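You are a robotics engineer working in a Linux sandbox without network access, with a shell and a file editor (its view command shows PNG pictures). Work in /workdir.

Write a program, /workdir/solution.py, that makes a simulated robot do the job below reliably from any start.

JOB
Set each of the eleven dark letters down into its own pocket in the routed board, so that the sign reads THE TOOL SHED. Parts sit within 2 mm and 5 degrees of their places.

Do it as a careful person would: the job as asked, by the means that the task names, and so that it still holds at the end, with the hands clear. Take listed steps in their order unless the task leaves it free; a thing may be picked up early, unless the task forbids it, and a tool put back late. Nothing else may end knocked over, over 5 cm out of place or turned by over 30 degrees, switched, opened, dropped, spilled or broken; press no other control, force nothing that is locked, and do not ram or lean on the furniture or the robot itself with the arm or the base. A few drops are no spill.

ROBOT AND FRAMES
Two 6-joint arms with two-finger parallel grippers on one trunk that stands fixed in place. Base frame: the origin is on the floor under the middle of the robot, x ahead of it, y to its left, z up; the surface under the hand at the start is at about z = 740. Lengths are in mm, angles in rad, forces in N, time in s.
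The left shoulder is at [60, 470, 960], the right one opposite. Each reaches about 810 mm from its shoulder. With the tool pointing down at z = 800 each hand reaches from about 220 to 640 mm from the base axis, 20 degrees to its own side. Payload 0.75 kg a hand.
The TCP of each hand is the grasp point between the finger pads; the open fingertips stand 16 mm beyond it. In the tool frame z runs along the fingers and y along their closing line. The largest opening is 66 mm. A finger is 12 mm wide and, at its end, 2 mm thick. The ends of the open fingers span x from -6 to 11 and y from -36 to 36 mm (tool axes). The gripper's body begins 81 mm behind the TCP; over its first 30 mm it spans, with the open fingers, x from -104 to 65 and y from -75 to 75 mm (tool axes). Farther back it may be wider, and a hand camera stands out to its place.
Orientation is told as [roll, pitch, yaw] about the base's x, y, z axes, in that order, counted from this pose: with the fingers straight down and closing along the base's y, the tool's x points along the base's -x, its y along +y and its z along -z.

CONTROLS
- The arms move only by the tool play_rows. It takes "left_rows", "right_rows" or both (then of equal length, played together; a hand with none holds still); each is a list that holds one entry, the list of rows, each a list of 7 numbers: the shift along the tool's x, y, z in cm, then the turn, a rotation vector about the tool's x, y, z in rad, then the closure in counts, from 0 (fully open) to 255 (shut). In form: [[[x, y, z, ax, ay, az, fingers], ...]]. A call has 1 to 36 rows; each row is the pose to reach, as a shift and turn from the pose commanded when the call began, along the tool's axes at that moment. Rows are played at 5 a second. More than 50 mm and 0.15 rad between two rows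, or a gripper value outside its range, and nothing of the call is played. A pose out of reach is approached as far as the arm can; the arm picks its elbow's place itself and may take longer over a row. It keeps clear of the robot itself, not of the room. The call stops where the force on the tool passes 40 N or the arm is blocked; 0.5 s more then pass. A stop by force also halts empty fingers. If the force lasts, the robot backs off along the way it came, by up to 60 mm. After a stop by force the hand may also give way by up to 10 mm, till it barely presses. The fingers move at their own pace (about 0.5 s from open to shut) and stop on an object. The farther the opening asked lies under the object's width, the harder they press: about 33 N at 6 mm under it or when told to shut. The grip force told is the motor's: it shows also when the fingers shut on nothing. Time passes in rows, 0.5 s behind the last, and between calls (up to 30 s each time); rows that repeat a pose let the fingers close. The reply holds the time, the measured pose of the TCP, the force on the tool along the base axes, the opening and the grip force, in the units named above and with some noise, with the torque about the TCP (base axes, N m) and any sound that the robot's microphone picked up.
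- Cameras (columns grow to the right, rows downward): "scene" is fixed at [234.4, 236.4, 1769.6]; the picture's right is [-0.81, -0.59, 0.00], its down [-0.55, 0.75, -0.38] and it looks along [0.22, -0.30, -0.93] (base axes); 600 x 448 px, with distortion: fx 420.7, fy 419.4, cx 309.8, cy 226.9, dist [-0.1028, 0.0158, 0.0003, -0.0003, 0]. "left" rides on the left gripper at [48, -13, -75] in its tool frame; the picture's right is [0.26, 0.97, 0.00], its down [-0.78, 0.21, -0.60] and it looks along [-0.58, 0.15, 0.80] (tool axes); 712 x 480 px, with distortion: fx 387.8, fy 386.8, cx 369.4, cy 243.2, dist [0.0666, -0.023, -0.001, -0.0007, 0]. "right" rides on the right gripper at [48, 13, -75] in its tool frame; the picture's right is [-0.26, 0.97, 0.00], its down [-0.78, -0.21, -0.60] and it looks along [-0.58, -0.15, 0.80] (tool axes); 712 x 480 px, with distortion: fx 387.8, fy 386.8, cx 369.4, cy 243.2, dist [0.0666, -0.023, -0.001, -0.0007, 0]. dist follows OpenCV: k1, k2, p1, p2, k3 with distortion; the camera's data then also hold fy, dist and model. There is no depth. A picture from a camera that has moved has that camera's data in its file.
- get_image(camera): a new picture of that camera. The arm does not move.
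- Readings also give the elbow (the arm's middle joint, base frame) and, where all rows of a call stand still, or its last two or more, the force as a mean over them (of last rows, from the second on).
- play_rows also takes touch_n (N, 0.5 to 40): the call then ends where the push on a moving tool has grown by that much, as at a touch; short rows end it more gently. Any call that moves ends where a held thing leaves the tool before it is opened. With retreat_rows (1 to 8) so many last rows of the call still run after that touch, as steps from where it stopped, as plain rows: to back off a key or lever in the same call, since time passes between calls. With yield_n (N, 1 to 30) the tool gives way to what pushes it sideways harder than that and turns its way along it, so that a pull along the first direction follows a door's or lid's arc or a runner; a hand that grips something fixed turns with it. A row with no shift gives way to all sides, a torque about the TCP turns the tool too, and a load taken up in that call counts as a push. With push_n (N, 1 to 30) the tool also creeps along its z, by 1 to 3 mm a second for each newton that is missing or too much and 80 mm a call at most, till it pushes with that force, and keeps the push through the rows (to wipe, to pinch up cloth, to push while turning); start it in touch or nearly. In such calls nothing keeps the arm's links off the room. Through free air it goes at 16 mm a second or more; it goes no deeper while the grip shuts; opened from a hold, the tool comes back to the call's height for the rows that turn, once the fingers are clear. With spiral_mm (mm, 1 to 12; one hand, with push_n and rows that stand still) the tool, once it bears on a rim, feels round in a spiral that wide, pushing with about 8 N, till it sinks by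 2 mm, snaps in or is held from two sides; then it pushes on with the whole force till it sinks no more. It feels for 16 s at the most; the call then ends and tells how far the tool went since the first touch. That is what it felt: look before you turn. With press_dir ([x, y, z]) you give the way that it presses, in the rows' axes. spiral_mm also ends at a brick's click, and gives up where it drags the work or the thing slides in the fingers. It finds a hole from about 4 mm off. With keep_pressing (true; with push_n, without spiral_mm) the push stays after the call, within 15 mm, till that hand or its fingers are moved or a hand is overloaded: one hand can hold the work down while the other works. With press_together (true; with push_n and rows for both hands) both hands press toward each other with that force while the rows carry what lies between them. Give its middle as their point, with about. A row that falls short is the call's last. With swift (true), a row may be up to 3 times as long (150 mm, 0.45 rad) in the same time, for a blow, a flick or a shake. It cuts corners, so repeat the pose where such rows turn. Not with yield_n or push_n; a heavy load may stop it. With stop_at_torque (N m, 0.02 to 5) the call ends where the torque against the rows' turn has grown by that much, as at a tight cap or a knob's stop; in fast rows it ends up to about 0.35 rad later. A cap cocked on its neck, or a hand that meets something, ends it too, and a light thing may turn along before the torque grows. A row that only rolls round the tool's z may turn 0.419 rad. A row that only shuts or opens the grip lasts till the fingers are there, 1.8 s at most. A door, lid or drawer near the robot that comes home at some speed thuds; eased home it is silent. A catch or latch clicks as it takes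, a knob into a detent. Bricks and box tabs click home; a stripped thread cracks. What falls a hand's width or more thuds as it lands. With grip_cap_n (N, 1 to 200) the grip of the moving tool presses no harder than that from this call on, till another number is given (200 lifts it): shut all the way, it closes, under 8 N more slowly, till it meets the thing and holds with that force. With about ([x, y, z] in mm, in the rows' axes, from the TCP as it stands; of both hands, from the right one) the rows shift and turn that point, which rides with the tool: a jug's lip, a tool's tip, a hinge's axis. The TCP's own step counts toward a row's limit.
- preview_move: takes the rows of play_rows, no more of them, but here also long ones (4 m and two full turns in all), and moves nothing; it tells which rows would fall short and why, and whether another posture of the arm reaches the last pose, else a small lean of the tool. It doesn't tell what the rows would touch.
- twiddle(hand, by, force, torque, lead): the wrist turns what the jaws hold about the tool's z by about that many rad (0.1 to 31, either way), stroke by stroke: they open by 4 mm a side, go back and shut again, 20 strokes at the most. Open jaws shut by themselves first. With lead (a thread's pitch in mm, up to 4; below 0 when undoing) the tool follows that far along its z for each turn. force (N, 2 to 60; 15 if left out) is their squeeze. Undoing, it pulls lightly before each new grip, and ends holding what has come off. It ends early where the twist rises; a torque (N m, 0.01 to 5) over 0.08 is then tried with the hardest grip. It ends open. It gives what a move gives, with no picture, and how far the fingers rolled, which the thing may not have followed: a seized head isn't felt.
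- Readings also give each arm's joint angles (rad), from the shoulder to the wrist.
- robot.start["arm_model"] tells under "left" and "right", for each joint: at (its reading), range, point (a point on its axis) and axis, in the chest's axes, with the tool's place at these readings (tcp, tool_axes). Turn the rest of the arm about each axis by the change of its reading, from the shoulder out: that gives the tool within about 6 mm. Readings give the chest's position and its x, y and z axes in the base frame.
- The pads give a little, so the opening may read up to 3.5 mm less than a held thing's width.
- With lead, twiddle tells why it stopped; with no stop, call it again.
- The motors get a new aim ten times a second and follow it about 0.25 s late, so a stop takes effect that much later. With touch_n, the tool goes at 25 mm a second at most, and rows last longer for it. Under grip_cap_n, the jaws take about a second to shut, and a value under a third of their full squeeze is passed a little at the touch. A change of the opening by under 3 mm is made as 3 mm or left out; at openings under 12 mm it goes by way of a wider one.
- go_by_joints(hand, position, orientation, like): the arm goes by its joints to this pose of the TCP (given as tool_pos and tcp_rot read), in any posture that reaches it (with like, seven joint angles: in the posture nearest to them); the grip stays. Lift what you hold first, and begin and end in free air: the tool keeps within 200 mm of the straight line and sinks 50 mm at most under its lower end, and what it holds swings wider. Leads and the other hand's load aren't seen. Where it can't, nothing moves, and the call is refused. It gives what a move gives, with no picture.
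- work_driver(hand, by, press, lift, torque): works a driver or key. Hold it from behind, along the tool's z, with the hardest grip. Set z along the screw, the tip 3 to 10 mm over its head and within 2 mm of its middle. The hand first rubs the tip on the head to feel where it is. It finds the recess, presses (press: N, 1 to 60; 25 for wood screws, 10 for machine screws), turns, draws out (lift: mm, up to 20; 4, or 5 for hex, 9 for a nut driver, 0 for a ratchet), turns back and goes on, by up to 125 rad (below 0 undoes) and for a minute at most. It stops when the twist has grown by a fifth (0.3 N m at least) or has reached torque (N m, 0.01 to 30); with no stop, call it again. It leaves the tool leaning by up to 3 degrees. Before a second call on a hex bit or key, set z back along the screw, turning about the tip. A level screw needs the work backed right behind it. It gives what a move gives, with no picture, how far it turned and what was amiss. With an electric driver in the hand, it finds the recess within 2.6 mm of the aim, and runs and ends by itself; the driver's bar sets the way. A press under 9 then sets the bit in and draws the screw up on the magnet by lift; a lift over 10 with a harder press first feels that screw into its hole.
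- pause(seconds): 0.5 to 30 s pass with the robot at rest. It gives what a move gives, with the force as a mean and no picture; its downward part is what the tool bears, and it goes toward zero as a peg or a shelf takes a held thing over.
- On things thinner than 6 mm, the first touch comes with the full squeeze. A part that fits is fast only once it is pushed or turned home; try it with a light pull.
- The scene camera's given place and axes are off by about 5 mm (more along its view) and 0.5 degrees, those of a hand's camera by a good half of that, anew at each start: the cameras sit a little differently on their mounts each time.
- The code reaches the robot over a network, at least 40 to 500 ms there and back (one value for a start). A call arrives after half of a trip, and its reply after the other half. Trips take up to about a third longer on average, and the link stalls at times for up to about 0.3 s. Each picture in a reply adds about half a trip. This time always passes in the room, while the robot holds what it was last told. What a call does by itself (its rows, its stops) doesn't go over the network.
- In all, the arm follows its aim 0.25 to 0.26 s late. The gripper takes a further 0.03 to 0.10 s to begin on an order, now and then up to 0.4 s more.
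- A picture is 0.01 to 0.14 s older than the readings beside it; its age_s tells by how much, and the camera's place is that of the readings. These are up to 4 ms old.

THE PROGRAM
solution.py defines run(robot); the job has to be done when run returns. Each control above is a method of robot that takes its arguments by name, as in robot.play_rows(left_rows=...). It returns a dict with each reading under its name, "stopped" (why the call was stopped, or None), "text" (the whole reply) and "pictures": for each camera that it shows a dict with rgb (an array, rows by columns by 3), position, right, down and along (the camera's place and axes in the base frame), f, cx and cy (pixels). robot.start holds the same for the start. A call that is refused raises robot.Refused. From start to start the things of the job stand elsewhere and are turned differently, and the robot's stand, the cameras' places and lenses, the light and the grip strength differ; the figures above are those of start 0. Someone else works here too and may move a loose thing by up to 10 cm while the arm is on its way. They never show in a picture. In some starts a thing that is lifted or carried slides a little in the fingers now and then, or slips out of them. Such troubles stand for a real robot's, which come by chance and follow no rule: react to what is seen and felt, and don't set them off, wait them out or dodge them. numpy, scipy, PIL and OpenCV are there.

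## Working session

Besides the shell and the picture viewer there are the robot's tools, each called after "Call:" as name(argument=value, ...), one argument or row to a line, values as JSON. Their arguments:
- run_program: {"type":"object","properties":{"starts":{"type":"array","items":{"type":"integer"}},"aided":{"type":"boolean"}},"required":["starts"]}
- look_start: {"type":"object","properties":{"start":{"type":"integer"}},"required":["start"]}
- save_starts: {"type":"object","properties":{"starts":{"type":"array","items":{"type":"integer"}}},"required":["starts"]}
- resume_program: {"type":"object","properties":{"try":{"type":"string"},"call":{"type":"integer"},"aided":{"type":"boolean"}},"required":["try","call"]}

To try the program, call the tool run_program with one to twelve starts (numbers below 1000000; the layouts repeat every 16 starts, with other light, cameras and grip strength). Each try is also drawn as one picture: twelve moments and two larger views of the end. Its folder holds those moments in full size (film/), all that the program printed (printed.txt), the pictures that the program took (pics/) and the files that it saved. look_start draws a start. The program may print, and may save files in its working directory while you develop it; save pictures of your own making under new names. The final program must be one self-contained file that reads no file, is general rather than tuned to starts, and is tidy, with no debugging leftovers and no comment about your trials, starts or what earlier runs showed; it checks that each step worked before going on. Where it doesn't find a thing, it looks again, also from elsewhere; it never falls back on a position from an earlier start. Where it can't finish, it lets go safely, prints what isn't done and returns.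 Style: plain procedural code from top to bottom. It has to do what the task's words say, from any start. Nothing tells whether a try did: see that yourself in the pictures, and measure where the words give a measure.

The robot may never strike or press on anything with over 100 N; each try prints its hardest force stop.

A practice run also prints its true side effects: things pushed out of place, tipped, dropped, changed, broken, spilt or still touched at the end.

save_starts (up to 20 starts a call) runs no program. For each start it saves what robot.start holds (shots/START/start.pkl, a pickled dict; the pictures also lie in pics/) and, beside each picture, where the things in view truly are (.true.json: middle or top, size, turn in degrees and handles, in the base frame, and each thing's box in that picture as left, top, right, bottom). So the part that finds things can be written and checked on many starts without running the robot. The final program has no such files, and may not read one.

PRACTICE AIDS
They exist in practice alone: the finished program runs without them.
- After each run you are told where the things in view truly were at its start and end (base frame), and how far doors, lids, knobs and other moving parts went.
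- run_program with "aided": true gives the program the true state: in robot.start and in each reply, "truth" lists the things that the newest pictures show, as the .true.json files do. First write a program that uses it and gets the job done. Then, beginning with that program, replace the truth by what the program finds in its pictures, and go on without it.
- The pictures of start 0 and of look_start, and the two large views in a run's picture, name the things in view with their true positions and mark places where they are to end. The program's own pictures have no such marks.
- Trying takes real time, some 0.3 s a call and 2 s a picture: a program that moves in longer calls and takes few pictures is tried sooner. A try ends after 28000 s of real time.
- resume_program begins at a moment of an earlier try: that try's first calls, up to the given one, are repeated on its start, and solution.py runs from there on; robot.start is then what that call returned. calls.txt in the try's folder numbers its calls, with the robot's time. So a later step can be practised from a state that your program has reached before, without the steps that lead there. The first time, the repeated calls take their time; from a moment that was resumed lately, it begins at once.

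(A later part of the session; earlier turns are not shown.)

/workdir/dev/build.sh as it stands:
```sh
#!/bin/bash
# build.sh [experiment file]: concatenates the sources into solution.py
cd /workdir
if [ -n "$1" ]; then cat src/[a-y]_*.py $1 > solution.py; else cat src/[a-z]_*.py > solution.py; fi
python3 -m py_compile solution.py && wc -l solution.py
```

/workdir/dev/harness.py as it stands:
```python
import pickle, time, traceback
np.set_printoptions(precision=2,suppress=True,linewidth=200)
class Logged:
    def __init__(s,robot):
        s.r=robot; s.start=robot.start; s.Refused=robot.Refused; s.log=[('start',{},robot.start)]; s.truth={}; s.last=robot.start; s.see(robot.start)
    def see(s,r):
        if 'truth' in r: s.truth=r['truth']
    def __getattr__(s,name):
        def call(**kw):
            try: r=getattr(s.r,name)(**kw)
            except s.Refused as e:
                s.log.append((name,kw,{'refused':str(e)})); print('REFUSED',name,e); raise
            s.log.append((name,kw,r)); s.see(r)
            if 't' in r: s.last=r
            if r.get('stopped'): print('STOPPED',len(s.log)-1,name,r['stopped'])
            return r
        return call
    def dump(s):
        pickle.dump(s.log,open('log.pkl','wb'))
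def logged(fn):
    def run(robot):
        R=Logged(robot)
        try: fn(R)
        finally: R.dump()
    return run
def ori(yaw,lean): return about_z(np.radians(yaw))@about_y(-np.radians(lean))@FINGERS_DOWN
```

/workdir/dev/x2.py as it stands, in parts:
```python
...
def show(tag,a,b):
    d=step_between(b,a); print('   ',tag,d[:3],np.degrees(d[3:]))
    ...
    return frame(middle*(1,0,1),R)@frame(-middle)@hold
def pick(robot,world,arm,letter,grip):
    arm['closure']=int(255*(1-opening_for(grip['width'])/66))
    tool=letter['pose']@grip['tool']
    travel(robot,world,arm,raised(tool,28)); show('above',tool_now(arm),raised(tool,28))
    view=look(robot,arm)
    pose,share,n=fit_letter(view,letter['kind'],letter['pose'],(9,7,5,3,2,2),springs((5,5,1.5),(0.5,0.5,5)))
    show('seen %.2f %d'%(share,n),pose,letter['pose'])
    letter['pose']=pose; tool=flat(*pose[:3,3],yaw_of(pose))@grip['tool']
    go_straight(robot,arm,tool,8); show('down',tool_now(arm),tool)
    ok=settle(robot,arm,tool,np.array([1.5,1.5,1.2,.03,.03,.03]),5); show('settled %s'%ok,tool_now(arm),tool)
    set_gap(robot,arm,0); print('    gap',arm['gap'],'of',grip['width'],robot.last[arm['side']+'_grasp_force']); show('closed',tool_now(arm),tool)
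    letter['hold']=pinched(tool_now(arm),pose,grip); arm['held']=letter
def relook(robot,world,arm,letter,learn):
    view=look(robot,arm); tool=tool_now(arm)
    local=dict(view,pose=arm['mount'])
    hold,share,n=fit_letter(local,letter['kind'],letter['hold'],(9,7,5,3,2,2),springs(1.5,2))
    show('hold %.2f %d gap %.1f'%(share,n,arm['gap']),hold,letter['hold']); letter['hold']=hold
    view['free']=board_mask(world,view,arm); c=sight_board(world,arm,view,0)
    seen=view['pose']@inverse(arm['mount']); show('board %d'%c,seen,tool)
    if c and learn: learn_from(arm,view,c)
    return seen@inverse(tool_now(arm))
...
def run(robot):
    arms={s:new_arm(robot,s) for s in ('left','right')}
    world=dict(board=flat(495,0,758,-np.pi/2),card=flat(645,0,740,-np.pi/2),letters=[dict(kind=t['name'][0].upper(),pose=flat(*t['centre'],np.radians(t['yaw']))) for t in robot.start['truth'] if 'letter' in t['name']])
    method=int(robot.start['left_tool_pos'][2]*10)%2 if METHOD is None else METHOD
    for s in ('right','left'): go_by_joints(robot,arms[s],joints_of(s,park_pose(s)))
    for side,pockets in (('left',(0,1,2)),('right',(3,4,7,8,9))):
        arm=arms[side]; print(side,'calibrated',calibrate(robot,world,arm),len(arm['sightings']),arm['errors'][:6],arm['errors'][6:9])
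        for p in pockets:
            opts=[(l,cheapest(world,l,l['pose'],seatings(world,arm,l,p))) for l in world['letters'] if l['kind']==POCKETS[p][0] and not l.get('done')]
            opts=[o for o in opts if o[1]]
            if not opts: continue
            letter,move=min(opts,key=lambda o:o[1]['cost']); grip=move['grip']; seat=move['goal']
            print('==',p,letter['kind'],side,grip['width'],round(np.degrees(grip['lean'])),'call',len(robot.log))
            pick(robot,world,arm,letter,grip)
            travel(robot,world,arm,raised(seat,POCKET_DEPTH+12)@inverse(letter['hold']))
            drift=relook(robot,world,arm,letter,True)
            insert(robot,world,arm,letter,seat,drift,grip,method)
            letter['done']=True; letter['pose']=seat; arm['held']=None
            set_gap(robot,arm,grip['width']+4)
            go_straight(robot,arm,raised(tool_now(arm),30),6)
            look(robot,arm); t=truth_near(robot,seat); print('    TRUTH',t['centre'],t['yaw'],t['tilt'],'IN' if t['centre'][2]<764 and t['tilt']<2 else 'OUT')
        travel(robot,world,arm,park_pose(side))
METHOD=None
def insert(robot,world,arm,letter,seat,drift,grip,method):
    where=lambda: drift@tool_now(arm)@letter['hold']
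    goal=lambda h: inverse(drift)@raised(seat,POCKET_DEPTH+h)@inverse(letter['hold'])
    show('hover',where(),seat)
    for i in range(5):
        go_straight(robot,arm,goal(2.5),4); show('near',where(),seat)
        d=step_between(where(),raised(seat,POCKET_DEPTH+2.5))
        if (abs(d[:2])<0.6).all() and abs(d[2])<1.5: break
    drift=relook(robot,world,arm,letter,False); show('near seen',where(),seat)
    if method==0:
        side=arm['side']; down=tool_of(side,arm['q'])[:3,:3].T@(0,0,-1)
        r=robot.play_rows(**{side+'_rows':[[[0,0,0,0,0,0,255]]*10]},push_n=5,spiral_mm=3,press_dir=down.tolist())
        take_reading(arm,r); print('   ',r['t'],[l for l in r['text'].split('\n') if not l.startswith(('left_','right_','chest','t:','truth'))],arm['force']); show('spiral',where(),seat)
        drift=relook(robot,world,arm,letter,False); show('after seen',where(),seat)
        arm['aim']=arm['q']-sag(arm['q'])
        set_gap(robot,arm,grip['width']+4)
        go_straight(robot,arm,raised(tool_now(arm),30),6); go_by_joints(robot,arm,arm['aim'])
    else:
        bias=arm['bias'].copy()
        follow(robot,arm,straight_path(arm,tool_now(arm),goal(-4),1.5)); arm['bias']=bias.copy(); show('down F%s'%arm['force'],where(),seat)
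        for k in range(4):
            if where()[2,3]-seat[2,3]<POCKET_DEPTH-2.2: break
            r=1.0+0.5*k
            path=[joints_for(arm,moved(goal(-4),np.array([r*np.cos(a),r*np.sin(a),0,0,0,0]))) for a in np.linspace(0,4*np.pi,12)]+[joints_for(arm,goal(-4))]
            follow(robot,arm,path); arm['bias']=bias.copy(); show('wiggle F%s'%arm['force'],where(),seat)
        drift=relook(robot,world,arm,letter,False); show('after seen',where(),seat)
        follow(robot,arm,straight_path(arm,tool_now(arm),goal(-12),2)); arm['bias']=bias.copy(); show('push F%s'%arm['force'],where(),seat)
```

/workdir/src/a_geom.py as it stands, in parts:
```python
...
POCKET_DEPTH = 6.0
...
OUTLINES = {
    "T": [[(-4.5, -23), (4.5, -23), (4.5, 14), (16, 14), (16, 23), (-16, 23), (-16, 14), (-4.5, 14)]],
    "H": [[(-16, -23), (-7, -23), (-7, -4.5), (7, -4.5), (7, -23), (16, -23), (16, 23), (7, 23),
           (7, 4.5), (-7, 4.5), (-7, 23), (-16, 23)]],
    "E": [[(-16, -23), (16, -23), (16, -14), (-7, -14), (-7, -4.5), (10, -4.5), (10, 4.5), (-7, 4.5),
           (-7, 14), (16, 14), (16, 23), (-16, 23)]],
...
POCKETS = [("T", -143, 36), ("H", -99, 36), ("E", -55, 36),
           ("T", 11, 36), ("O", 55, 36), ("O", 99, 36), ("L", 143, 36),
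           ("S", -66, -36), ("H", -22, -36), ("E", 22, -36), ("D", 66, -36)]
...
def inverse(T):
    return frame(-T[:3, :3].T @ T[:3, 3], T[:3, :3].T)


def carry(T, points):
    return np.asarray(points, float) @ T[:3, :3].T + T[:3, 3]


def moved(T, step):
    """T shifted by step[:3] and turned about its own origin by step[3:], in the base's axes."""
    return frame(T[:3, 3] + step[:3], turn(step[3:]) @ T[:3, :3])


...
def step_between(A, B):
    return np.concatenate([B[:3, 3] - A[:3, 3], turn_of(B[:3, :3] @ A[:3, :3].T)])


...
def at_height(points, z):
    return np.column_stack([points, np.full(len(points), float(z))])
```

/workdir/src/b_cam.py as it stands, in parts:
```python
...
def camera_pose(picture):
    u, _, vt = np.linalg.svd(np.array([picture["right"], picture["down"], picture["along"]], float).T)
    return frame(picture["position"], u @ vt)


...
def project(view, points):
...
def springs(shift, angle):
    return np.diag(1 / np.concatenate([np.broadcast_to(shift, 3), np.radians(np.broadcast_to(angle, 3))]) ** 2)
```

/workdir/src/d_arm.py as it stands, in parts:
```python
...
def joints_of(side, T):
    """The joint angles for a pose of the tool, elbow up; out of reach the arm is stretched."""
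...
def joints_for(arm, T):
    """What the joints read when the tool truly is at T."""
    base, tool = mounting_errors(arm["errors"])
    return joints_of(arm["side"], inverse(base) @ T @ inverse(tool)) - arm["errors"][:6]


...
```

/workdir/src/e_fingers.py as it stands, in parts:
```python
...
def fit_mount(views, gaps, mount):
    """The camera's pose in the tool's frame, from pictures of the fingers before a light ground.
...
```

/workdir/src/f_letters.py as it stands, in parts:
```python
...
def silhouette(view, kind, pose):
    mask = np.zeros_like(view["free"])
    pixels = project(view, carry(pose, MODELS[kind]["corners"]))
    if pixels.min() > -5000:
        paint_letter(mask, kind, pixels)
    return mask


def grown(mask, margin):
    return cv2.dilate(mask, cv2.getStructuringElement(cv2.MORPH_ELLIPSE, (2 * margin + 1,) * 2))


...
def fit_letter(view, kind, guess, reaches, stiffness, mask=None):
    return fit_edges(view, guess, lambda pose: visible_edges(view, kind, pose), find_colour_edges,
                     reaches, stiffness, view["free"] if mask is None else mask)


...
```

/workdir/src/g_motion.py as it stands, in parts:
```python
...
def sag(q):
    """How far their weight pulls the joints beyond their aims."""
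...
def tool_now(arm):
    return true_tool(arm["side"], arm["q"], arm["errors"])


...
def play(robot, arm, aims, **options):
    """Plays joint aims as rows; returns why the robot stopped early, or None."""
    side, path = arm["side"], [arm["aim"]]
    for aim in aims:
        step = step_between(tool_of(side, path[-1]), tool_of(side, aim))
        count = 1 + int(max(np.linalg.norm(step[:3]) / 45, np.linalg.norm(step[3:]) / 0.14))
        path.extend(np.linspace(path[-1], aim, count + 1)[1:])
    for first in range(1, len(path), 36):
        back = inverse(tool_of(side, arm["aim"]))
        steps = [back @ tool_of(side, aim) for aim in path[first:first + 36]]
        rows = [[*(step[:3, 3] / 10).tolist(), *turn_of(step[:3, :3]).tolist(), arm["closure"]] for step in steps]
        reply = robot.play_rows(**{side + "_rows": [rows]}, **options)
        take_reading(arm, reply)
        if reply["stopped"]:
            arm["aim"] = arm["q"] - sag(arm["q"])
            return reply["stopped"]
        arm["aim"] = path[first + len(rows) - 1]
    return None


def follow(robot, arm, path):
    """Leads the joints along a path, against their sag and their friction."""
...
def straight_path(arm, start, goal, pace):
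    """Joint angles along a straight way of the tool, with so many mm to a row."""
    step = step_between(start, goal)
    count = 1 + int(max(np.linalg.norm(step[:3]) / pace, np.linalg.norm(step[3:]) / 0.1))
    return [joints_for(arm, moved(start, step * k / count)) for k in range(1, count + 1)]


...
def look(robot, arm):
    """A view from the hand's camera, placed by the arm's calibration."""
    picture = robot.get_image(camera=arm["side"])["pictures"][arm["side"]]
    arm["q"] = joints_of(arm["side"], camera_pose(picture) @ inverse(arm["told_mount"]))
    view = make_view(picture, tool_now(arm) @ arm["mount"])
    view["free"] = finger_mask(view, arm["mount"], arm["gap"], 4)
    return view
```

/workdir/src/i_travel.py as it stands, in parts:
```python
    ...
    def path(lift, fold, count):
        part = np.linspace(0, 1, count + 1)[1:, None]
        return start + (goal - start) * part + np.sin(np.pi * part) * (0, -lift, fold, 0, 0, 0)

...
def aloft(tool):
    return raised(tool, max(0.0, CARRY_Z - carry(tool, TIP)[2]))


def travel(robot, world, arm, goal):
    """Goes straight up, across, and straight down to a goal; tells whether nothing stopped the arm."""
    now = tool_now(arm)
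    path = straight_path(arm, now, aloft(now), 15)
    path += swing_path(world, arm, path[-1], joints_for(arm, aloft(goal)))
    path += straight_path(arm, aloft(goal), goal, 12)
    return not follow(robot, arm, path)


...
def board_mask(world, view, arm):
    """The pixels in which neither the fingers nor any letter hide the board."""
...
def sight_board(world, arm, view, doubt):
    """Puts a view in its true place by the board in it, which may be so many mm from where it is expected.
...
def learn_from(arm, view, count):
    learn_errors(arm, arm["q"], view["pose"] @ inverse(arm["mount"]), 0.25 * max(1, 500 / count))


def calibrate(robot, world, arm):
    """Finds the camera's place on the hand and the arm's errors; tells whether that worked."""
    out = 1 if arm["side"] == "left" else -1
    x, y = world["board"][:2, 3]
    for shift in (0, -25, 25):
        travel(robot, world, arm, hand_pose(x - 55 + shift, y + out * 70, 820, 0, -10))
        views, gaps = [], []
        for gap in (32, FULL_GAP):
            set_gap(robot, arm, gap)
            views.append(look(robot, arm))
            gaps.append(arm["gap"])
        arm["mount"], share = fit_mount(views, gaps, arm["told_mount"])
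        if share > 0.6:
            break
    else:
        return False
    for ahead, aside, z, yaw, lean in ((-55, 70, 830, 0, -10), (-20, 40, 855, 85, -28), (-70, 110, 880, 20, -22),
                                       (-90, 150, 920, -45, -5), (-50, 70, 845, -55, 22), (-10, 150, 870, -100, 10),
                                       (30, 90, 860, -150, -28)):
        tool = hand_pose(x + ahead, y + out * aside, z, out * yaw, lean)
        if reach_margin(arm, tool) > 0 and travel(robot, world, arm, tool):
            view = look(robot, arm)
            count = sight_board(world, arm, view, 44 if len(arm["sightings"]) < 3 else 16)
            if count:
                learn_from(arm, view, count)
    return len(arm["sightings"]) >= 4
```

View /workdir/pics/m.png

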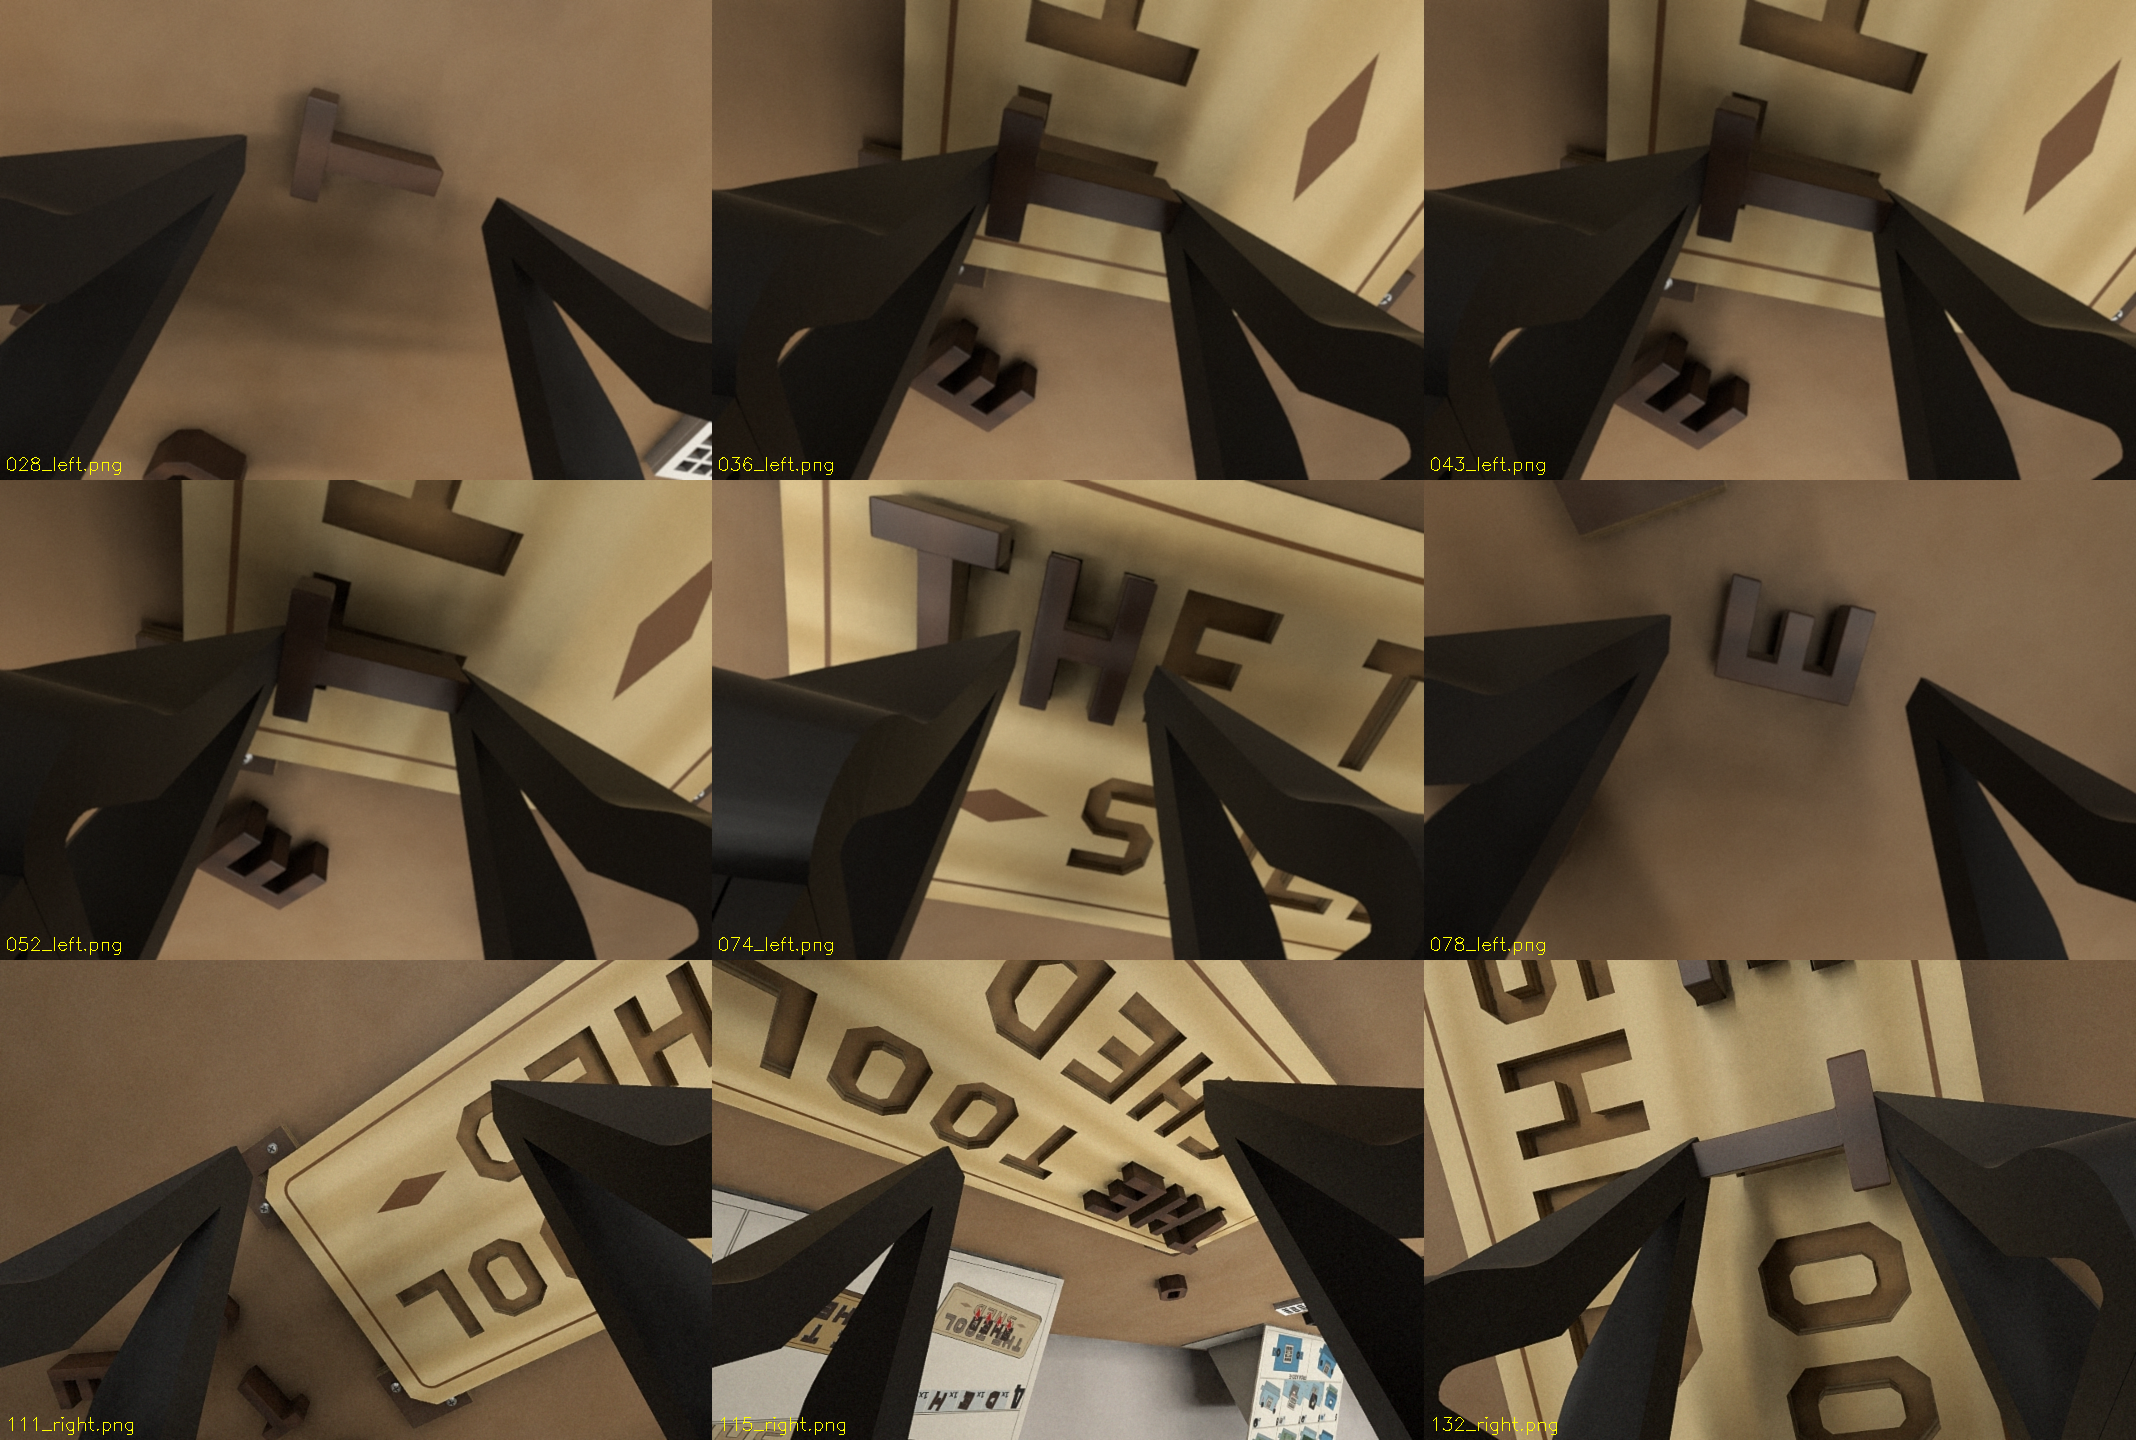

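```bash
cd /workdir/dev; python3 - <<'EOF'
import cv2,numpy as np
def crop(f,x,y,w=200,h=150,s=4):
    im=cv2.imread('/workdir/runs/010_start1/pics/'+f)[y:y+h,x:x+w].astype(float)
    im=255*(im/im.max())**0.6
    return cv2.resize(im.astype(np.uint8),None,fx=s,fy=s,interpolation=cv2.INTER_CUBIC)
cv2.imwrite('../pics/m.png',np.vstack([np.hstack([crop('132_right.png',50,50),crop('132_right.png',310,240)]),np.hstack([crop('115_right.png',250,0),crop('074_left.png',440,90)])]))
EOF
```

```text
(no output)
```

View /workdir/pics/m.png

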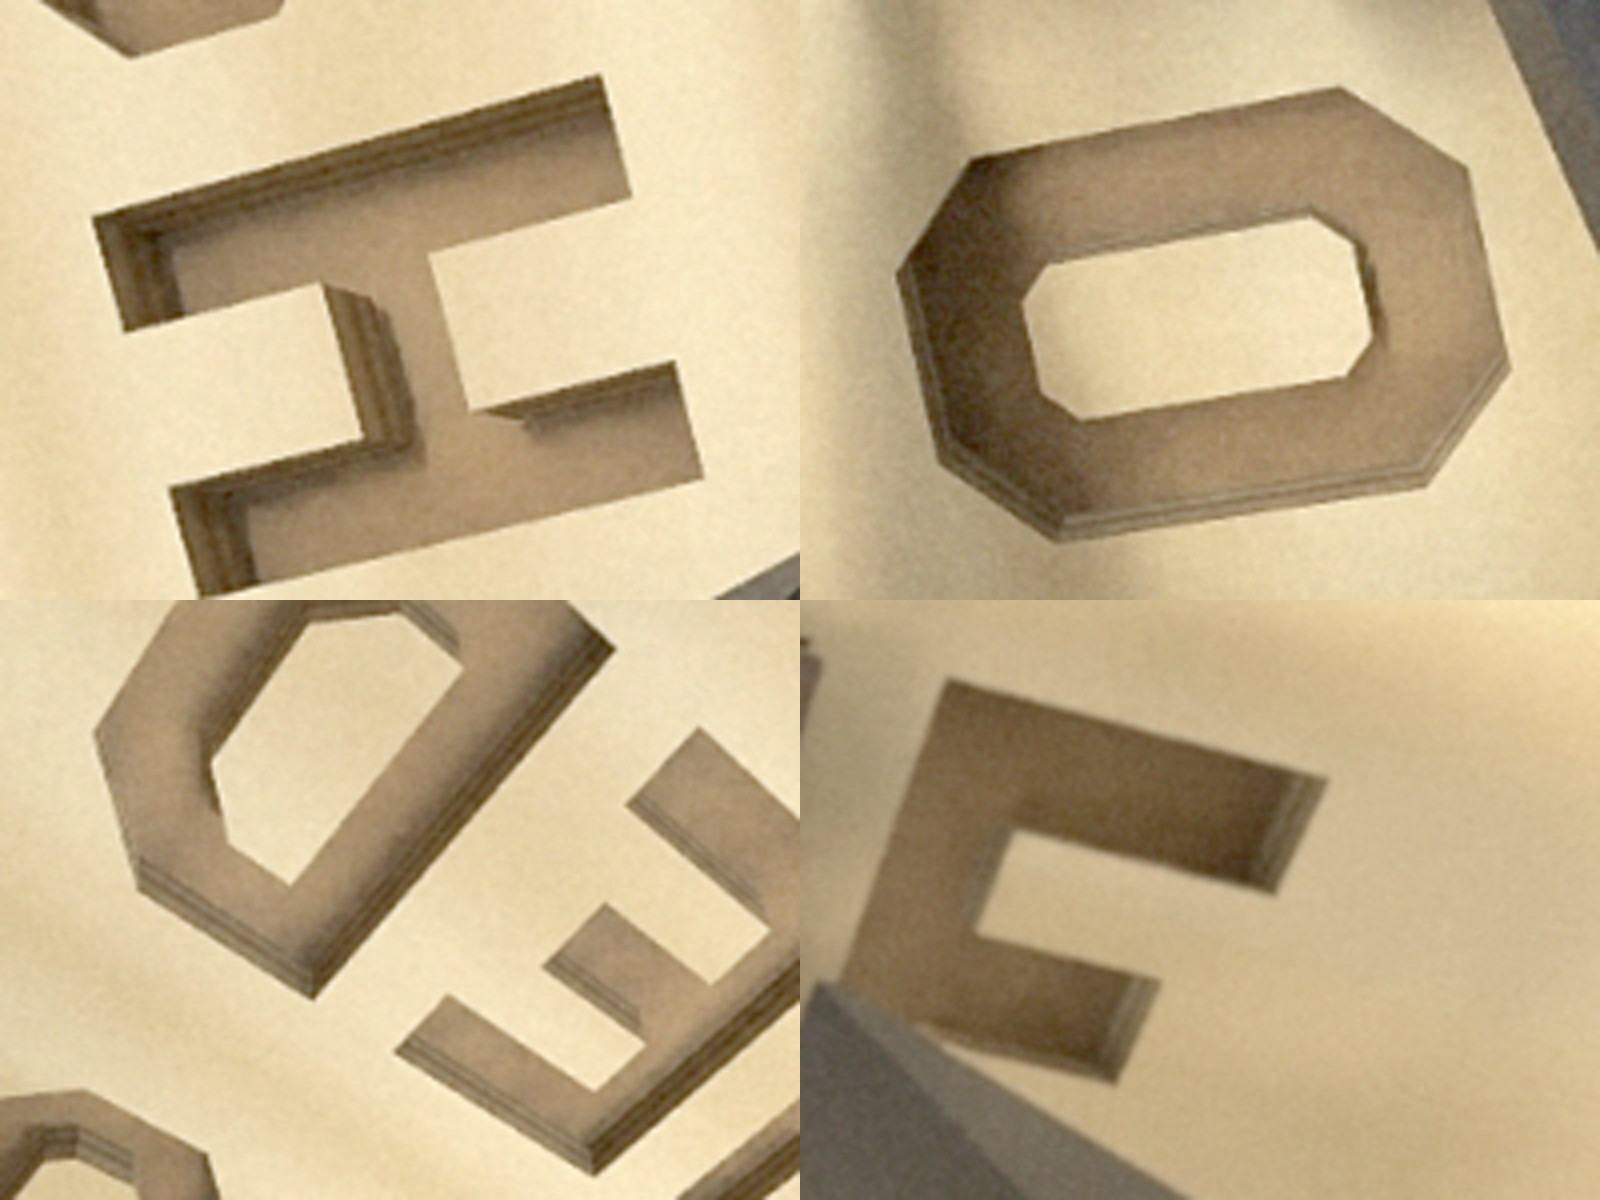

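```bash
cd /workdir; python3 - <<'EOF'
s=open('src/g_motion.py').read()
s=s.replace('''    arm["q"] = joints_of(arm["side"], camera_pose(picture) @ inverse(arm["told_mount"]))\n''','')
s=s.replace('''            arm["aim"] = arm["q"] - sag(arm["q"])\n''','''            arm["aim"] = arm["q"]\n''')
open('src/g_motion.py','w').write(s)
s=open('src/i_travel.py').read()
s=s.replace("    return not follow(robot, arm, path)","    return not follow(robot, arm, path + path[-1:])")
s=s.replace('fit_mount(views, gaps, arm["told_mount"])','fit_mount(views, gaps, arm["mount"])')
open('src/i_travel.py','w').write(s)
s=open('dev/x2.py').read()
a=s.index("def relook"); b=s.index("@logged")
s=s[:a]+'''def clutter(world,view,arm):
    """pixels whose background is not plain"""
    m=np.zeros_like(view['free'])
    for k,x,y in POCKETS:
        P=project(view,carry(world['board'],at_height(np.array(OUTLINES[k][0])+(x,y),0)))
        if P.min()>-5000:
            loops=[np.rint(project(view,carry(world['board'],at_height(np.array(l)+(x,y),0)))).astype(np.int32) for l in OUTLINES[k]]
            cv2.fillPoly(m,loops,1)
    for l in world['letters']:
        if l is not arm['held']: m|=silhouette(view,l['kind'],l['pose'])
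    return grown(m,4)
def relook(robot,world,arm,letter,learn,board=True):
    view=look(robot,arm); tool=tool_now(arm); free=view['free']; drift=np.eye(4)
    if board:
        view['free']=board_mask(world,view,arm); c=sight_board(world,arm,view,0)
        seen=view['pose']@inverse(arm['mount']); show('board %d'%c,seen,tool)
        if c and learn: learn_from(arm,view,c)
        drift=seen@inverse(tool_now(arm))
    local=dict(view,pose=arm['mount'])
    inner=1-grown(1-silhouette(local,letter['kind'],letter['hold']),1)
    mask=free&(1-(clutter(world,view,arm)&(1-inner)))
    hold,share,n=fit_letter(local,letter['kind'],letter['hold'],(7,5,3,2,2) if not board else (4,3,2,2),springs(1.5,1) if not board else springs(0.3,0.3),mask)
    show('hold %.2f %d gap %.1f'%(share,n,arm['gap']),hold,letter['hold']); letter['hold']=hold
    return drift
'''+s[b:]
s=s.replace('''    letter['pose']=pose; tool=flat''','''    if share<0.3: return False
    letter['pose']=pose; tool=flat''')
s=s.replace('''arm['held']=letter
''','''arm['held']=letter
    travel(robot,world,arm,aloft(tool)); relook(robot,world,arm,letter,False,False); return True
''')
s=s.replace("            pick(robot,world,arm,letter,grip)\n","            if not pick(robot,world,arm,letter,grip): continue\n")
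s=s.replace("POCKET_DEPTH+12)","POCKET_DEPTH+18)")
s=s.replace("    drift=relook(robot,world,arm,letter,False); show('near seen',where(),seat)\n","")
a=s.index("        bias=arm['bias'].copy()")
s=s[:a]+'''        bias=arm['bias'].copy(); shift=np.zeros(6); rng=np.random.default_rng(0)
        follow(robot,arm,straight_path(arm,tool_now(arm),goal(-3),2)); arm['bias']=bias.copy(); show('down F%s'%arm['force'],where(),seat)
        base=arm['aim'].copy(); q0=joints_for(arm,goal(0))
        for k in range(25):
            d=step_between(where(),seat)
            if -d[2]<POCKET_DEPTH-2.5: break
            want=rng.normal(size=2)*0.04*k
            shift[:2]=np.clip(shift[:2]+0.8*(d[:2]+want),-6,6); shift[5]+=0.5*d[5]
            a=k*2.4; dith=np.array([np.cos(a),np.sin(a),0,0,0,0])*1.5
            dq=lambda s:joints_for(arm,moved(goal(0),s))-q0
            play(robot,arm,[base+dq(shift+dith),base+dq(shift-dith),base+dq(shift)]); show('seek %s F%s'%(shift[:2],arm['force']),where(),seat)
        print('    SEEKS',k)
        drift=relook(robot,world,arm,letter,False); show('after seen',where(),seat)
        play(robot,arm,[arm['aim']+(joints_for(arm,goal(-8))-q0)*f for f in (.33,.66,1)]); show('push F%s'%arm['force'],where(),seat)
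'''
s=s.replace("arm['aim']=arm['q']-sag(arm['q'])","arm['aim']=arm['q']-sag(arm['q'])")
open('dev/x2.py','w').write(s)
EOF
cat dev/harness.py dev/x2.py > /tmp/x.py; sed -i 's/^METHOD=None/METHOD=0/' /tmp/x.py; dev/build.sh /tmp/x.py
```

```text
1109 solution.py
```

Call:
run_program(
  starts=[1,2],
  aided=true,
)

```text
start 1: the program ran to its end; ended at 415 s after 209 calls; force stops 0; side effects: none; picture: runs/011_start1/film.png
truly, at the start (base frame, mm): t-shaped letter middle [533.0, -281.0, 749.0], turned -85.0 degrees; h-shaped letter middle [407.0, 276.0, 749.0], turned -135.0 degrees; e-shaped letter middle [457.0, -379.0, 749.0], turned -27.0 degrees; t-shaped letter middle [490.0, 353.0, 749.0], turned 172.0 degrees; o-shaped letter middle [664.0, 285.0, 749.0], turned -42.0 degrees; o-shaped letter middle [682.0, -369.0, 749.0], turned -135.0 degrees; l-shaped letter middle [397.0, 383.0, 749.0], turned 100.0 degrees; s-shaped letter middle [454.0, -278.0, 749.0], turned -84.0 degrees; h-shaped letter middle [567.0, -373.0, 749.0], turned 32.0 degrees; e-shaped letter middle [552.0, 256.0, 749.0], turned -123.0 degrees; d-shaped letter middle [612.0, -273.0, 749.0], turned -154.0 degrees; routed sign board middle [495.0, 0.0, 749.0], turned -90.0 degrees
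truly, at the end (base frame, mm): t-shaped letter middle [530.0, -10.0, 761.0], turned -91.0 degrees; h-shaped letter middle [530.0, 100.0, 761.0], turned 90.0 degrees; t-shaped letter middle [530.0, 143.0, 761.0], turned -90.0 degrees; o-shaped letter middle [664.0, 285.0, 749.0], turned -42.0 degrees; o-shaped letter middle [536.0, -51.0, 767.0], turned -93.0 degrees; l-shaped letter middle [397.0, 383.0, 749.0], turned 100.0 degrees; s-shaped letter middle [463.0, 75.0, 767.0], turned -91.0 degrees; e-shaped letter middle [530.0, 55.0, 761.0], turned -90.0 degrees; d-shaped letter middle [612.0, -273.0, 749.0], turned -154.0 degrees; radio module middle [463.0, 538.0, 758.0], turned -90.0 degrees; motor driver middle [517.0, 538.0, 760.0], turned -90.0 degrees; motor driver middle [517.0, 583.0, 760.0], turned -90.0 degrees
ard 171 [-0.    0.94 -0.15] [-0.12  0.2  -0.04]
    hold 0.51 104 gap 45.3 [ 0.29 -0.68 -0.36] [ 0.16  0.14 -0.25]
    after seen [6.56 9.26 3.77] [ 3.02 -2.08  0.13]
    TRUTH [463.0, 74.0, 767.0] -91.0 0 OUT
== 8 H right 46 -20 call 169
    above [-0.81  0.25  4.7 ] [ 0.33 -0.55 -0.03]
    seen 0.65 176 [ 0.45 -0.17 -1.86] [-0.65 -0.05  0.4 ]
    down [1.8  0.31 1.27] [ 0.17 -0.25  0.  ]
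    settled True [ 0.79 -0.75 -0.45] [-0.12 -0.16 -0.01]
    gap 45.0 of 46 24.3
    closed [-0.31 -0.53 -0.97] [-0.11  0.05  0.02]
    hold 0.77 151 gap 45.0 [ 0.24 -0.09 -1.09] [0.31 0.75 0.14]
    board 245 [ 0.03  0.61 -0.33] [-0.12  0.02  0.14]
    hold 0.73 114 gap 45.0 [ 0.03  0.1  -0.11] [-0.16  0.02 -0.04]
    hover [-2.54 -0.32 26.14] [-0.24  0.04  0.52]
    near [-1.14  0.34  9.27] [-0.36  0.21  0.26]
    near [0.46 0.27 7.82] [-0.03 -0.08 -0.01]
    361.1 ["right joints allow a turn about the tool's z of: [0.698, -5.236]", 'the right tool went since the first touch: [3.2, 2.1, -1.8]'] [-6.2 -9.3 11.2]
    spiral [10.03  7.93  4.17] [ 2.32 -1.88 -1.39]
    board 225 [-0.16  1.03  0.19] [-0.06 -0.2   0.07]
    hold 0.63 93 gap 45.0 [ 0.12 -0.59  0.06] [-0.23 -0.27  0.32]
    after seen [9.37 8.59 4.69] [ 2.11 -2.19 -1.85]
    TRUTH [465.0, 30.0, 767.0] 85.0 0 OUT
== 9 E right 46 -16 call 188
    above [-1.25 -1.34  2.87] [-0.06 -0.13 -0.2 ]
    seen 0.61 192 [ 0.75 -0.41  0.11] [-0.18 -0.65  0.26]
    down [ 0.03 -0.25  0.64] [ 0.22 -0.09 -0.13]
    settled True [ 0.03 -0.25  0.64] [ 0.22 -0.09 -0.13]
    gap 45.0 of 46 24.1
    closed [ 0.53 -0.15  0.35] [ 0.2  -0.14 -0.13]
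    hold 0.81 171 gap 45.0 [-0.14 -0.09  0.44] [ 0.15 -0.45 -0.08]
    board 175 [ 0.08  0.58 -0.33] [-0.11  0.15  0.13]
    hold 0.65 117 gap 45.0 [0.03 0.04 0.02] [ 0.02  0.01 -0.09]
    hover [ 0.55  0.69 26.34] [ 0.19 -0.23  0.34]
    near [-2.26 -0.69  7.86] [-0.03  0.32  0.18]
    near [1.46 0.72 9.21] [ 0.06 -0.33 -0.29]
    near [0.92 0.41 9.1 ] [-0.   -0.33 -0.01]
    near [-2.59 -1.45  5.7 ] [-0.32  0.34  0.18]
    near [-1.67 -0.6   7.55] [-0.09  0.33  0.18]
    404.8 ["right joints allow a turn about the tool's z of: [0.698, -5.236]", 'the right tool went since the first touch: [-0.5, 0.1, -2.4]'] [11.9 10.   8.4]
    spiral [-0.03  0.8  -2.8 ] [ 1.98 -0.86 -1.14]
    board 138 [ 0.05 -0.48 -0.38] [-0.04  0.28  0.02]
    hold 0.61 77 gap 45.0 [ 0.33 -0.31  0.11] [-0.25 -0.07 -0.27]
    after seen [-0.32  0.2  -2.85] [ 1.96 -1.05 -1.07]
    TRUTH [458.0, -22.0, 761.0] -90.0 0 IN

start 2: the program ran to its end; ended at 449 s after 213 calls; force stops 0; side effects: none; picture: runs/011_start2/film.png
truly, at the start (base frame, mm): t-shaped letter middle [434.0, -250.0, 749.0], turned -69.0 degrees; h-shaped letter middle [377.0, 279.0, 749.0], turned -113.0 degrees; e-shaped letter middle [346.0, -312.0, 749.0], turned 20.0 degrees; t-shaped letter middle [463.0, 288.0, 749.0], turned -168.0 degrees; o-shaped letter middle [624.0, 308.0, 749.0], turned -97.0 degrees; o-shaped letter middle [649.0, -361.0, 749.0], turned -106.0 degrees; l-shaped letter middle [447.0, 359.0, 749.0], turned 85.0 degrees; s-shaped letter middle [345.0, -200.0, 749.0], turned -49.0 degrees; h-shaped letter middle [614.0, -297.0, 749.0], turned -5.0 degrees; e-shaped letter middle [547.0, 270.0, 749.0], turned -97.0 degrees; d-shaped letter middle [709.0, -254.0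, 749.0], turned -141.0 degrees; routed sign board middle [495.0, 0.0, 749.0], turned -90.0 degrees
truly, at the end (base frame, mm): t-shaped letter middle [532.0, -5.0, 767.0], turned -94.0 degrees; h-shaped letter middle [531.0, 98.0, 761.0], turned 90.0 degrees; e-shaped letter middle [462.0, -16.0, 767.0], turned -94.0 degrees; t-shaped letter middle [532.0, 142.0, 761.0], turned -90.0 degrees; o-shaped letter middle [624.0, 308.0, 749.0], turned -97.0 degrees; o-shaped letter middle [532.0, -56.0, 761.0], turned -89.0 degrees; l-shaped letter middle [447.0, 359.0, 749.0], turned 85.0 degrees; h-shaped letter middle [466.0, 21.0, 767.0], turned 93.0 degrees; e-shaped letter middle [528.0, 50.0, 767.0], turned -86.0 degrees; d-shaped letter middle [709.0, -254.0, 749.0], turned -141.0 degrees; radio module middle [463.0, 537.0, 758.0], turned -90.0 degrees; motor driver middle [463.0, 582.0, 760.0], turned -90.0 degrees; motor driver middle [517.0, 537.0, 760.0], turned -90.0 degrees; motor driver middle [517.0, 582.0, 760.0], turned -90.0 degrees; motor driver middle [463.0, 627.0, 760.0], turned -90.0 degrees
.12 -0.01]
    after seen [6.38 9.15 5.62] [ 2.55 -1.81  4.31]
    TRUTH [460.0, 74.0, 767.0] 92.0 0 OUT
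== 8 H right 46 -20 call 168
    above [ 1.31 -0.76  4.89] [ 0.02 -0.87 -0.29]
    seen 0.58 176 [ 1.21  0.3  -1.07] [-0.44 -1.36 -0.2 ]
    down [1.48 0.64 2.62] [ 0.25 -0.28 -0.2 ]
    settled True [ 1.37 -0.1   0.11] [-0.18 -0.24  0.15]
    gap 44.8 of 46 32.9
    closed [ 1.1   0.43 -0.17] [ 0.01 -0.04  0.44]
    hold 0.78 151 gap 44.8 [ 0.46  0.   -0.67] [ 0.15 -0.39  0.41]
    board 231 [-0.4  -0.42 -0.17] [-0.14 -0.04 -0.09]
    hold 0.72 105 gap 44.8 [ 0.05  0.04 -0.25] [-0.05 -0.11 -0.03]
    hover [-0.39 -0.41 27.02] [-0.02 -0.39  0.32]
    near [ 0.29  2.84 11.69] [ 0.54 -0.34  0.17]
    near [-1.04 -0.37  6.7 ] [-0.1   0.14 -0.07]
    near [-0.3  -0.94  7.53] [-0.09  0.14  0.05]
    near [ 0.26 -0.42  8.93] [-0.09  0.09  0.15]
    388.9 ["right joints allow a turn about the tool's z of: [0.873, -5.236]", 'the right tool went since the first touch: [1.8, -6.0, -1.1]'] [ 2.6 10.7  8.3]
    spiral [ 6.57 -1.52  4.94] [ 3.06 -1.16  1.63]
    board 198 [-0.96  0.23  0.25] [-0.05 -0.15 -0.05]
    hold 0.71 114 gap 44.8 [ 0.07 -0.08 -0.68] [ 0.24  0.03 -0.16]
    after seen [ 5.9  -1.02  6.01] [ 3.16 -1.1   1.9 ]
    TRUTH [466.0, 21.0, 767.0] 94.0 0 OUT
== 9 E right 46 -16 call 191
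    above [-0.09  1.38  1.46] [ 0.38 -0.31  0.26]
    seen 0.61 189 [ 2.56  0.54 -0.97] [-0.45 -0.04  0.28]
    down [0.71 1.76 0.93] [ 0.2  -0.08  0.29]
    settled True [ 0.49 -0.25 -0.46] [-0.24  0.   -0.  ]
    gap 44.8 of 46 32.7
    closed [ 0.39 -0.75 -0.66] [-0.24  0.   -0.12]
    hold 0.71 165 gap 44.8 [ 0.88 -0.08 -0.51] [ 0.41 -0.65  0.05]
    board 173 [-0.91 -0.04 -0.09] [ 0.04 -0.01 -0.17]
    hold 0.55 108 gap 44.8 [-0.1  -0.06  0.1 ] [-0.27  0.01  0.15]
    hover [-2.55  1.29 26.32] [ 0.34 -0.29 -0.33]
    near [0.31 1.19 8.52] [ 0.12 -0.03  0.01]
    near [-0.49  0.01  6.2 ] [-0.05  0.03  0.02]
    near [-0.87 -1.4   6.31] [-0.22  0.25  0.08]
    near [ 0.19 -0.8   6.7 ] [-0.17  0.14 -0.23]
    near [0.71 0.07 8.33] [ 0.07 -0.03  0.01]
    436.9 ["right joints allow a turn about the tool's z of: [0.873, -5.236]", 'the right tool went since the first touch: [1.2, -0.9, -0.9]'] [15.3 14.7  8.2]
    spiral [7.99 6.53 5.88] [ 3.13 -2.63 -0.24]
    board 135 [-1.07  0.   -0.08] [-0.12  0.05 -0.06]
    hold 0.65 101 gap 44.8 [-0.19 -0.41 -0.17] [-0.08 -0.69 -0.  ]
    after seen [7.34 6.31 5.95] [ 2.28 -2.66 -0.17]
    TRUTH [462.0, -16.0, 767.0] -94.0 0 OUT
```

```bash
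cd /workdir; cat runs/011_start2/printed.txt | grep -v -E "above|down|closed|near|settled" | cut -c1-330 | head -70; grep TRUTH runs/011_start1/printed.txt
```

```text
left calibrated True 7 [ 0.01  0.   -0.   -0.03 -0.01 -0.01] [-0.79  2.22  0.54]
== 0 T left 46 -8 call 22
    seen 0.75 132 [-0.06  0.16 -1.43] [-0.32  0.13  0.18]
    gap 45.1 of 46 32.9
    hold 0.83 102 gap 45.1 [-0.08 -0.    0.51] [1.21 0.02 0.34]
    board 148 [ 0.04 -0.2  -0.21] [ 0.13 -0.06 -0.08]
    hold 0.79 75 gap 45.1 [-0.27 -0.11  0.3 ] [-0.19  0.26 -0.3 ]
    hover [ 1.61 -1.25 27.35] [-0.33 -0.07 -0.03]
STOPPED 32 play_rows stopped in row 10 (left hand): it sank and bears again, or is held from two sides; the commanded pose is now the measured one
    56.3 ["left joints allow a turn about the tool's z of: [5.061, -0.873]", 'the left tool went since the first touch: [-1.7, 1.7, -5.8]', 'stopped in row 10 (left hand): it sank and bears again, or is held from two sides; the commanded pose is now the measured one'] [ 5.3 -3.5  0.7]
    spiral [-0.33  0.75 -2.55] [-0.75 -0.83  0.11]
    board 96 [ 1.1  -0.19  0.12] [-0.01 -0.14 -0.13]
    hold 0.69 83 gap 45.1 [-0.04 -0.07  0.02] [-0.05 -0.26 -0.04]
    after seen [ 0.8   0.69 -2.25] [-0.62 -0.86  0.09]
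    TRUTH [531.0, 143.0, 761.0] -90.0 0 IN
== 1 H left 32 -12 call 40
    seen 0.60 165 [ 0.19  0.78 -2.4 ] [-0.42 -0.12  0.48]
    gap 30.8 of 32 33.2
    hold 0.74 143 gap 30.8 [-0.    0.14 -1.18] [-0.68  1.3  -0.34]
    board 273 [ 0.4   0.12 -0.09] [-0.01  0.02 -0.14]
    hold 0.38 102 gap 30.8 [ 0.14 -0.24  0.23] [-0.05 -0.19  0.25]
    hover [ 0.84  0.02 27.22] [-0.26 -0.17 -0.36]
    99.0 ["left joints allow a turn about the tool's z of: [0.698, -5.411]", 'the left tool went since the first touch: [-1.1, -0.5, -1.9]'] [ 1.8  3.1 10.6]
    spiral [-0.48 -0.78  0.76] [ 0.01 -1.62 -0.49]
    board 152 [0.05 0.83 0.07] [-0.34 -0.16 -0.08]
    hold 0.63 84 gap 30.8 [ 0.53 -0.05  0.95] [-0.1  -0.24 -0.21]
    after seen [-0.01 -0.09  0.12] [-0.46 -1.56 -0.25]
    TRUTH [530.0, 98.0, 761.0] 90.0 0 IN
== 2 E left 46 -24 call 57
    seen 0.56 183 [-0.26  0.31  0.49] [-0.25  0.6   0.11]
    gap 45.1 of 46 33.1
    hold 0.61 165 gap 45.1 [-0.19  0.22  1.62] [ 0.88 -0.72  0.55]
    board 173 [0.67 0.44 0.29] [ 0.01 -0.29  0.05]
    hold 0.61 116 gap 45.1 [-0.17  0.2   0.26] [ 0.09 -0.14  0.08]
    hover [ 0.39  0.23 24.21] [ 0.11 -0.51 -0.02]
    147.2 ["left joints allow a turn about the tool's z of: [4.887, -1.047]", 'the left tool went since the first touch: [-2.3, 0.0, -1.0]'] [-4.3  2.9  6.5]
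    spiral [ 6.43 -6.27  5.09] [-2.94 -3.25  1.32]
    board 142 [0.02 0.81 0.01] [ 0.13  0.11 -0.19]
    hold 0.54 115 gap 45.1 [ 0.11  0.05 -0.17] [-0.19 -0.06  0.  ]
    after seen [ 5.51 -5.86  5.  ] [-2.76 -2.68  1.  ]
    TRUTH [527.0, 50.0, 767.0] -86.0 0 OUT
right calibrated True 7 [-0.01  0.01  0.    0.03  0.   -0.02] [ 3.88 -2.39  1.33]
== 3 T right 46 -32 call 98
    seen 0.61 125 [ 1.55 -0.19 -0.37] [ 0.86 -0.29  0.59]
    gap 45.1 of 46 32.7
    hold 0.83 99 gap 45.1 [ 1.01 -0.26 -2.51] [ 0.05  0.42 -0.24]
    board 368 [-0.22 -0.09 -0.  ] [-0.02 -0.07 -0.04]
    hold 0.78 63 gap 45.1 [-0.02  0.05  0.05] [-0.03  0.02  0.03]
    hover [-1.73  1.7  29.14] [ 0.36 -0.29  0.02]
    232.9 ["right joints allow a turn about the tool's z of: [1.047, -4.887]", 'the right tool went since the first touch: [0.9, 0.4, -1.0]'] [12.5 11.3  7.4]
    spiral [7.21 6.35 8.16] [ 2.96 -2.14 -0.61]
    board 283 [0.02 0.2  0.11] [-0.03  0.02  0.01]
    hold 0.73 38 gap 45.1 [-0.   -0.02  0.06] [ 0.02 -0.01  0.01]
    after seen [7.33 6.63 8.18] [ 2.92 -2.05 -0.57]
    TRUTH [531.0, -6.0, 767.0] -94.0 0 OUT
== 4 O right 32 -20 call 125
    seen 0.67 143 [ 1.67 -0.06  0.38] [ 0.09 -0.08 -0.06]
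    gap 30.8 of 32 32.8
    hold 0.84 117 gap 30.8 [ 1.89 -0.18 -2.17] [ 0.8  -0.97  0.1 ]
    board 340 [ 0.03 -0.64 -0.96] [ 0.07 -0.02  0.09]
    hold 0.73 93 gap 30.8 [ 0.09  0.03 -0.08] [-0.11  0.04 -0.03]
    hover [ 0.11  0.43 26.67] [ 0.23 -0.24 -0.34]
    283.1 ["right joints allow a turn about the tool's z of: [5.061, -0.873]", 'the right tool went since the first touch: [0.8, 0.4, -1.7]'] [12.  12.9  9.7]
    spiral [ 1.61  0.93 -2.62] [ 0.1  -2.76  1.74]
    board 217 [-0.92 -1.08  0.15] [ 0.1  -0.08 -0.1 ]
    hold 0.51 100 gap 30.8 [-0.16 -0.03 -0.55] [ 0.02 -0.08  0.21]
    after seen [ 0.27  0.28 -1.2 ] [ 0.24 -2.74  1.38]
    TRUTH [531.0, -55.0, 761.0] -89.0 0 IN
== 7 S right 46 -32 call 147
    seen 0.59 186 [ 0.2   0.58 -0.3 ] [-0.02 -0.23 -0.19]
    TRUTH [530.0, 143.0, 761.0] -90.0 0 IN
    TRUTH [530.0, 100.0, 761.0] 90.0 0 IN
    TRUTH [530.0, 55.0, 761.0] -90.0 0 IN
    TRUTH [529.0, -9.0, 767.0] -89.0 2 OUT
    TRUTH [537.0, -52.0, 767.0] -93.0 0 OUT
    TRUTH [463.0, 74.0, 767.0] -91.0 0 OUT
    TRUTH [465.0, 30.0, 767.0] 85.0 0 OUT
    TRUTH [458.0, -22.0, 761.0] -90.0 0 IN
```

```bash
cd /workdir; cat dev/harness.py dev/x2.py > /tmp/x.py; sed -i 's/^METHOD=None/METHOD=1/' /tmp/x.py; dev/build.sh /tmp/x.py
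```

```text
1109 solution.py
```

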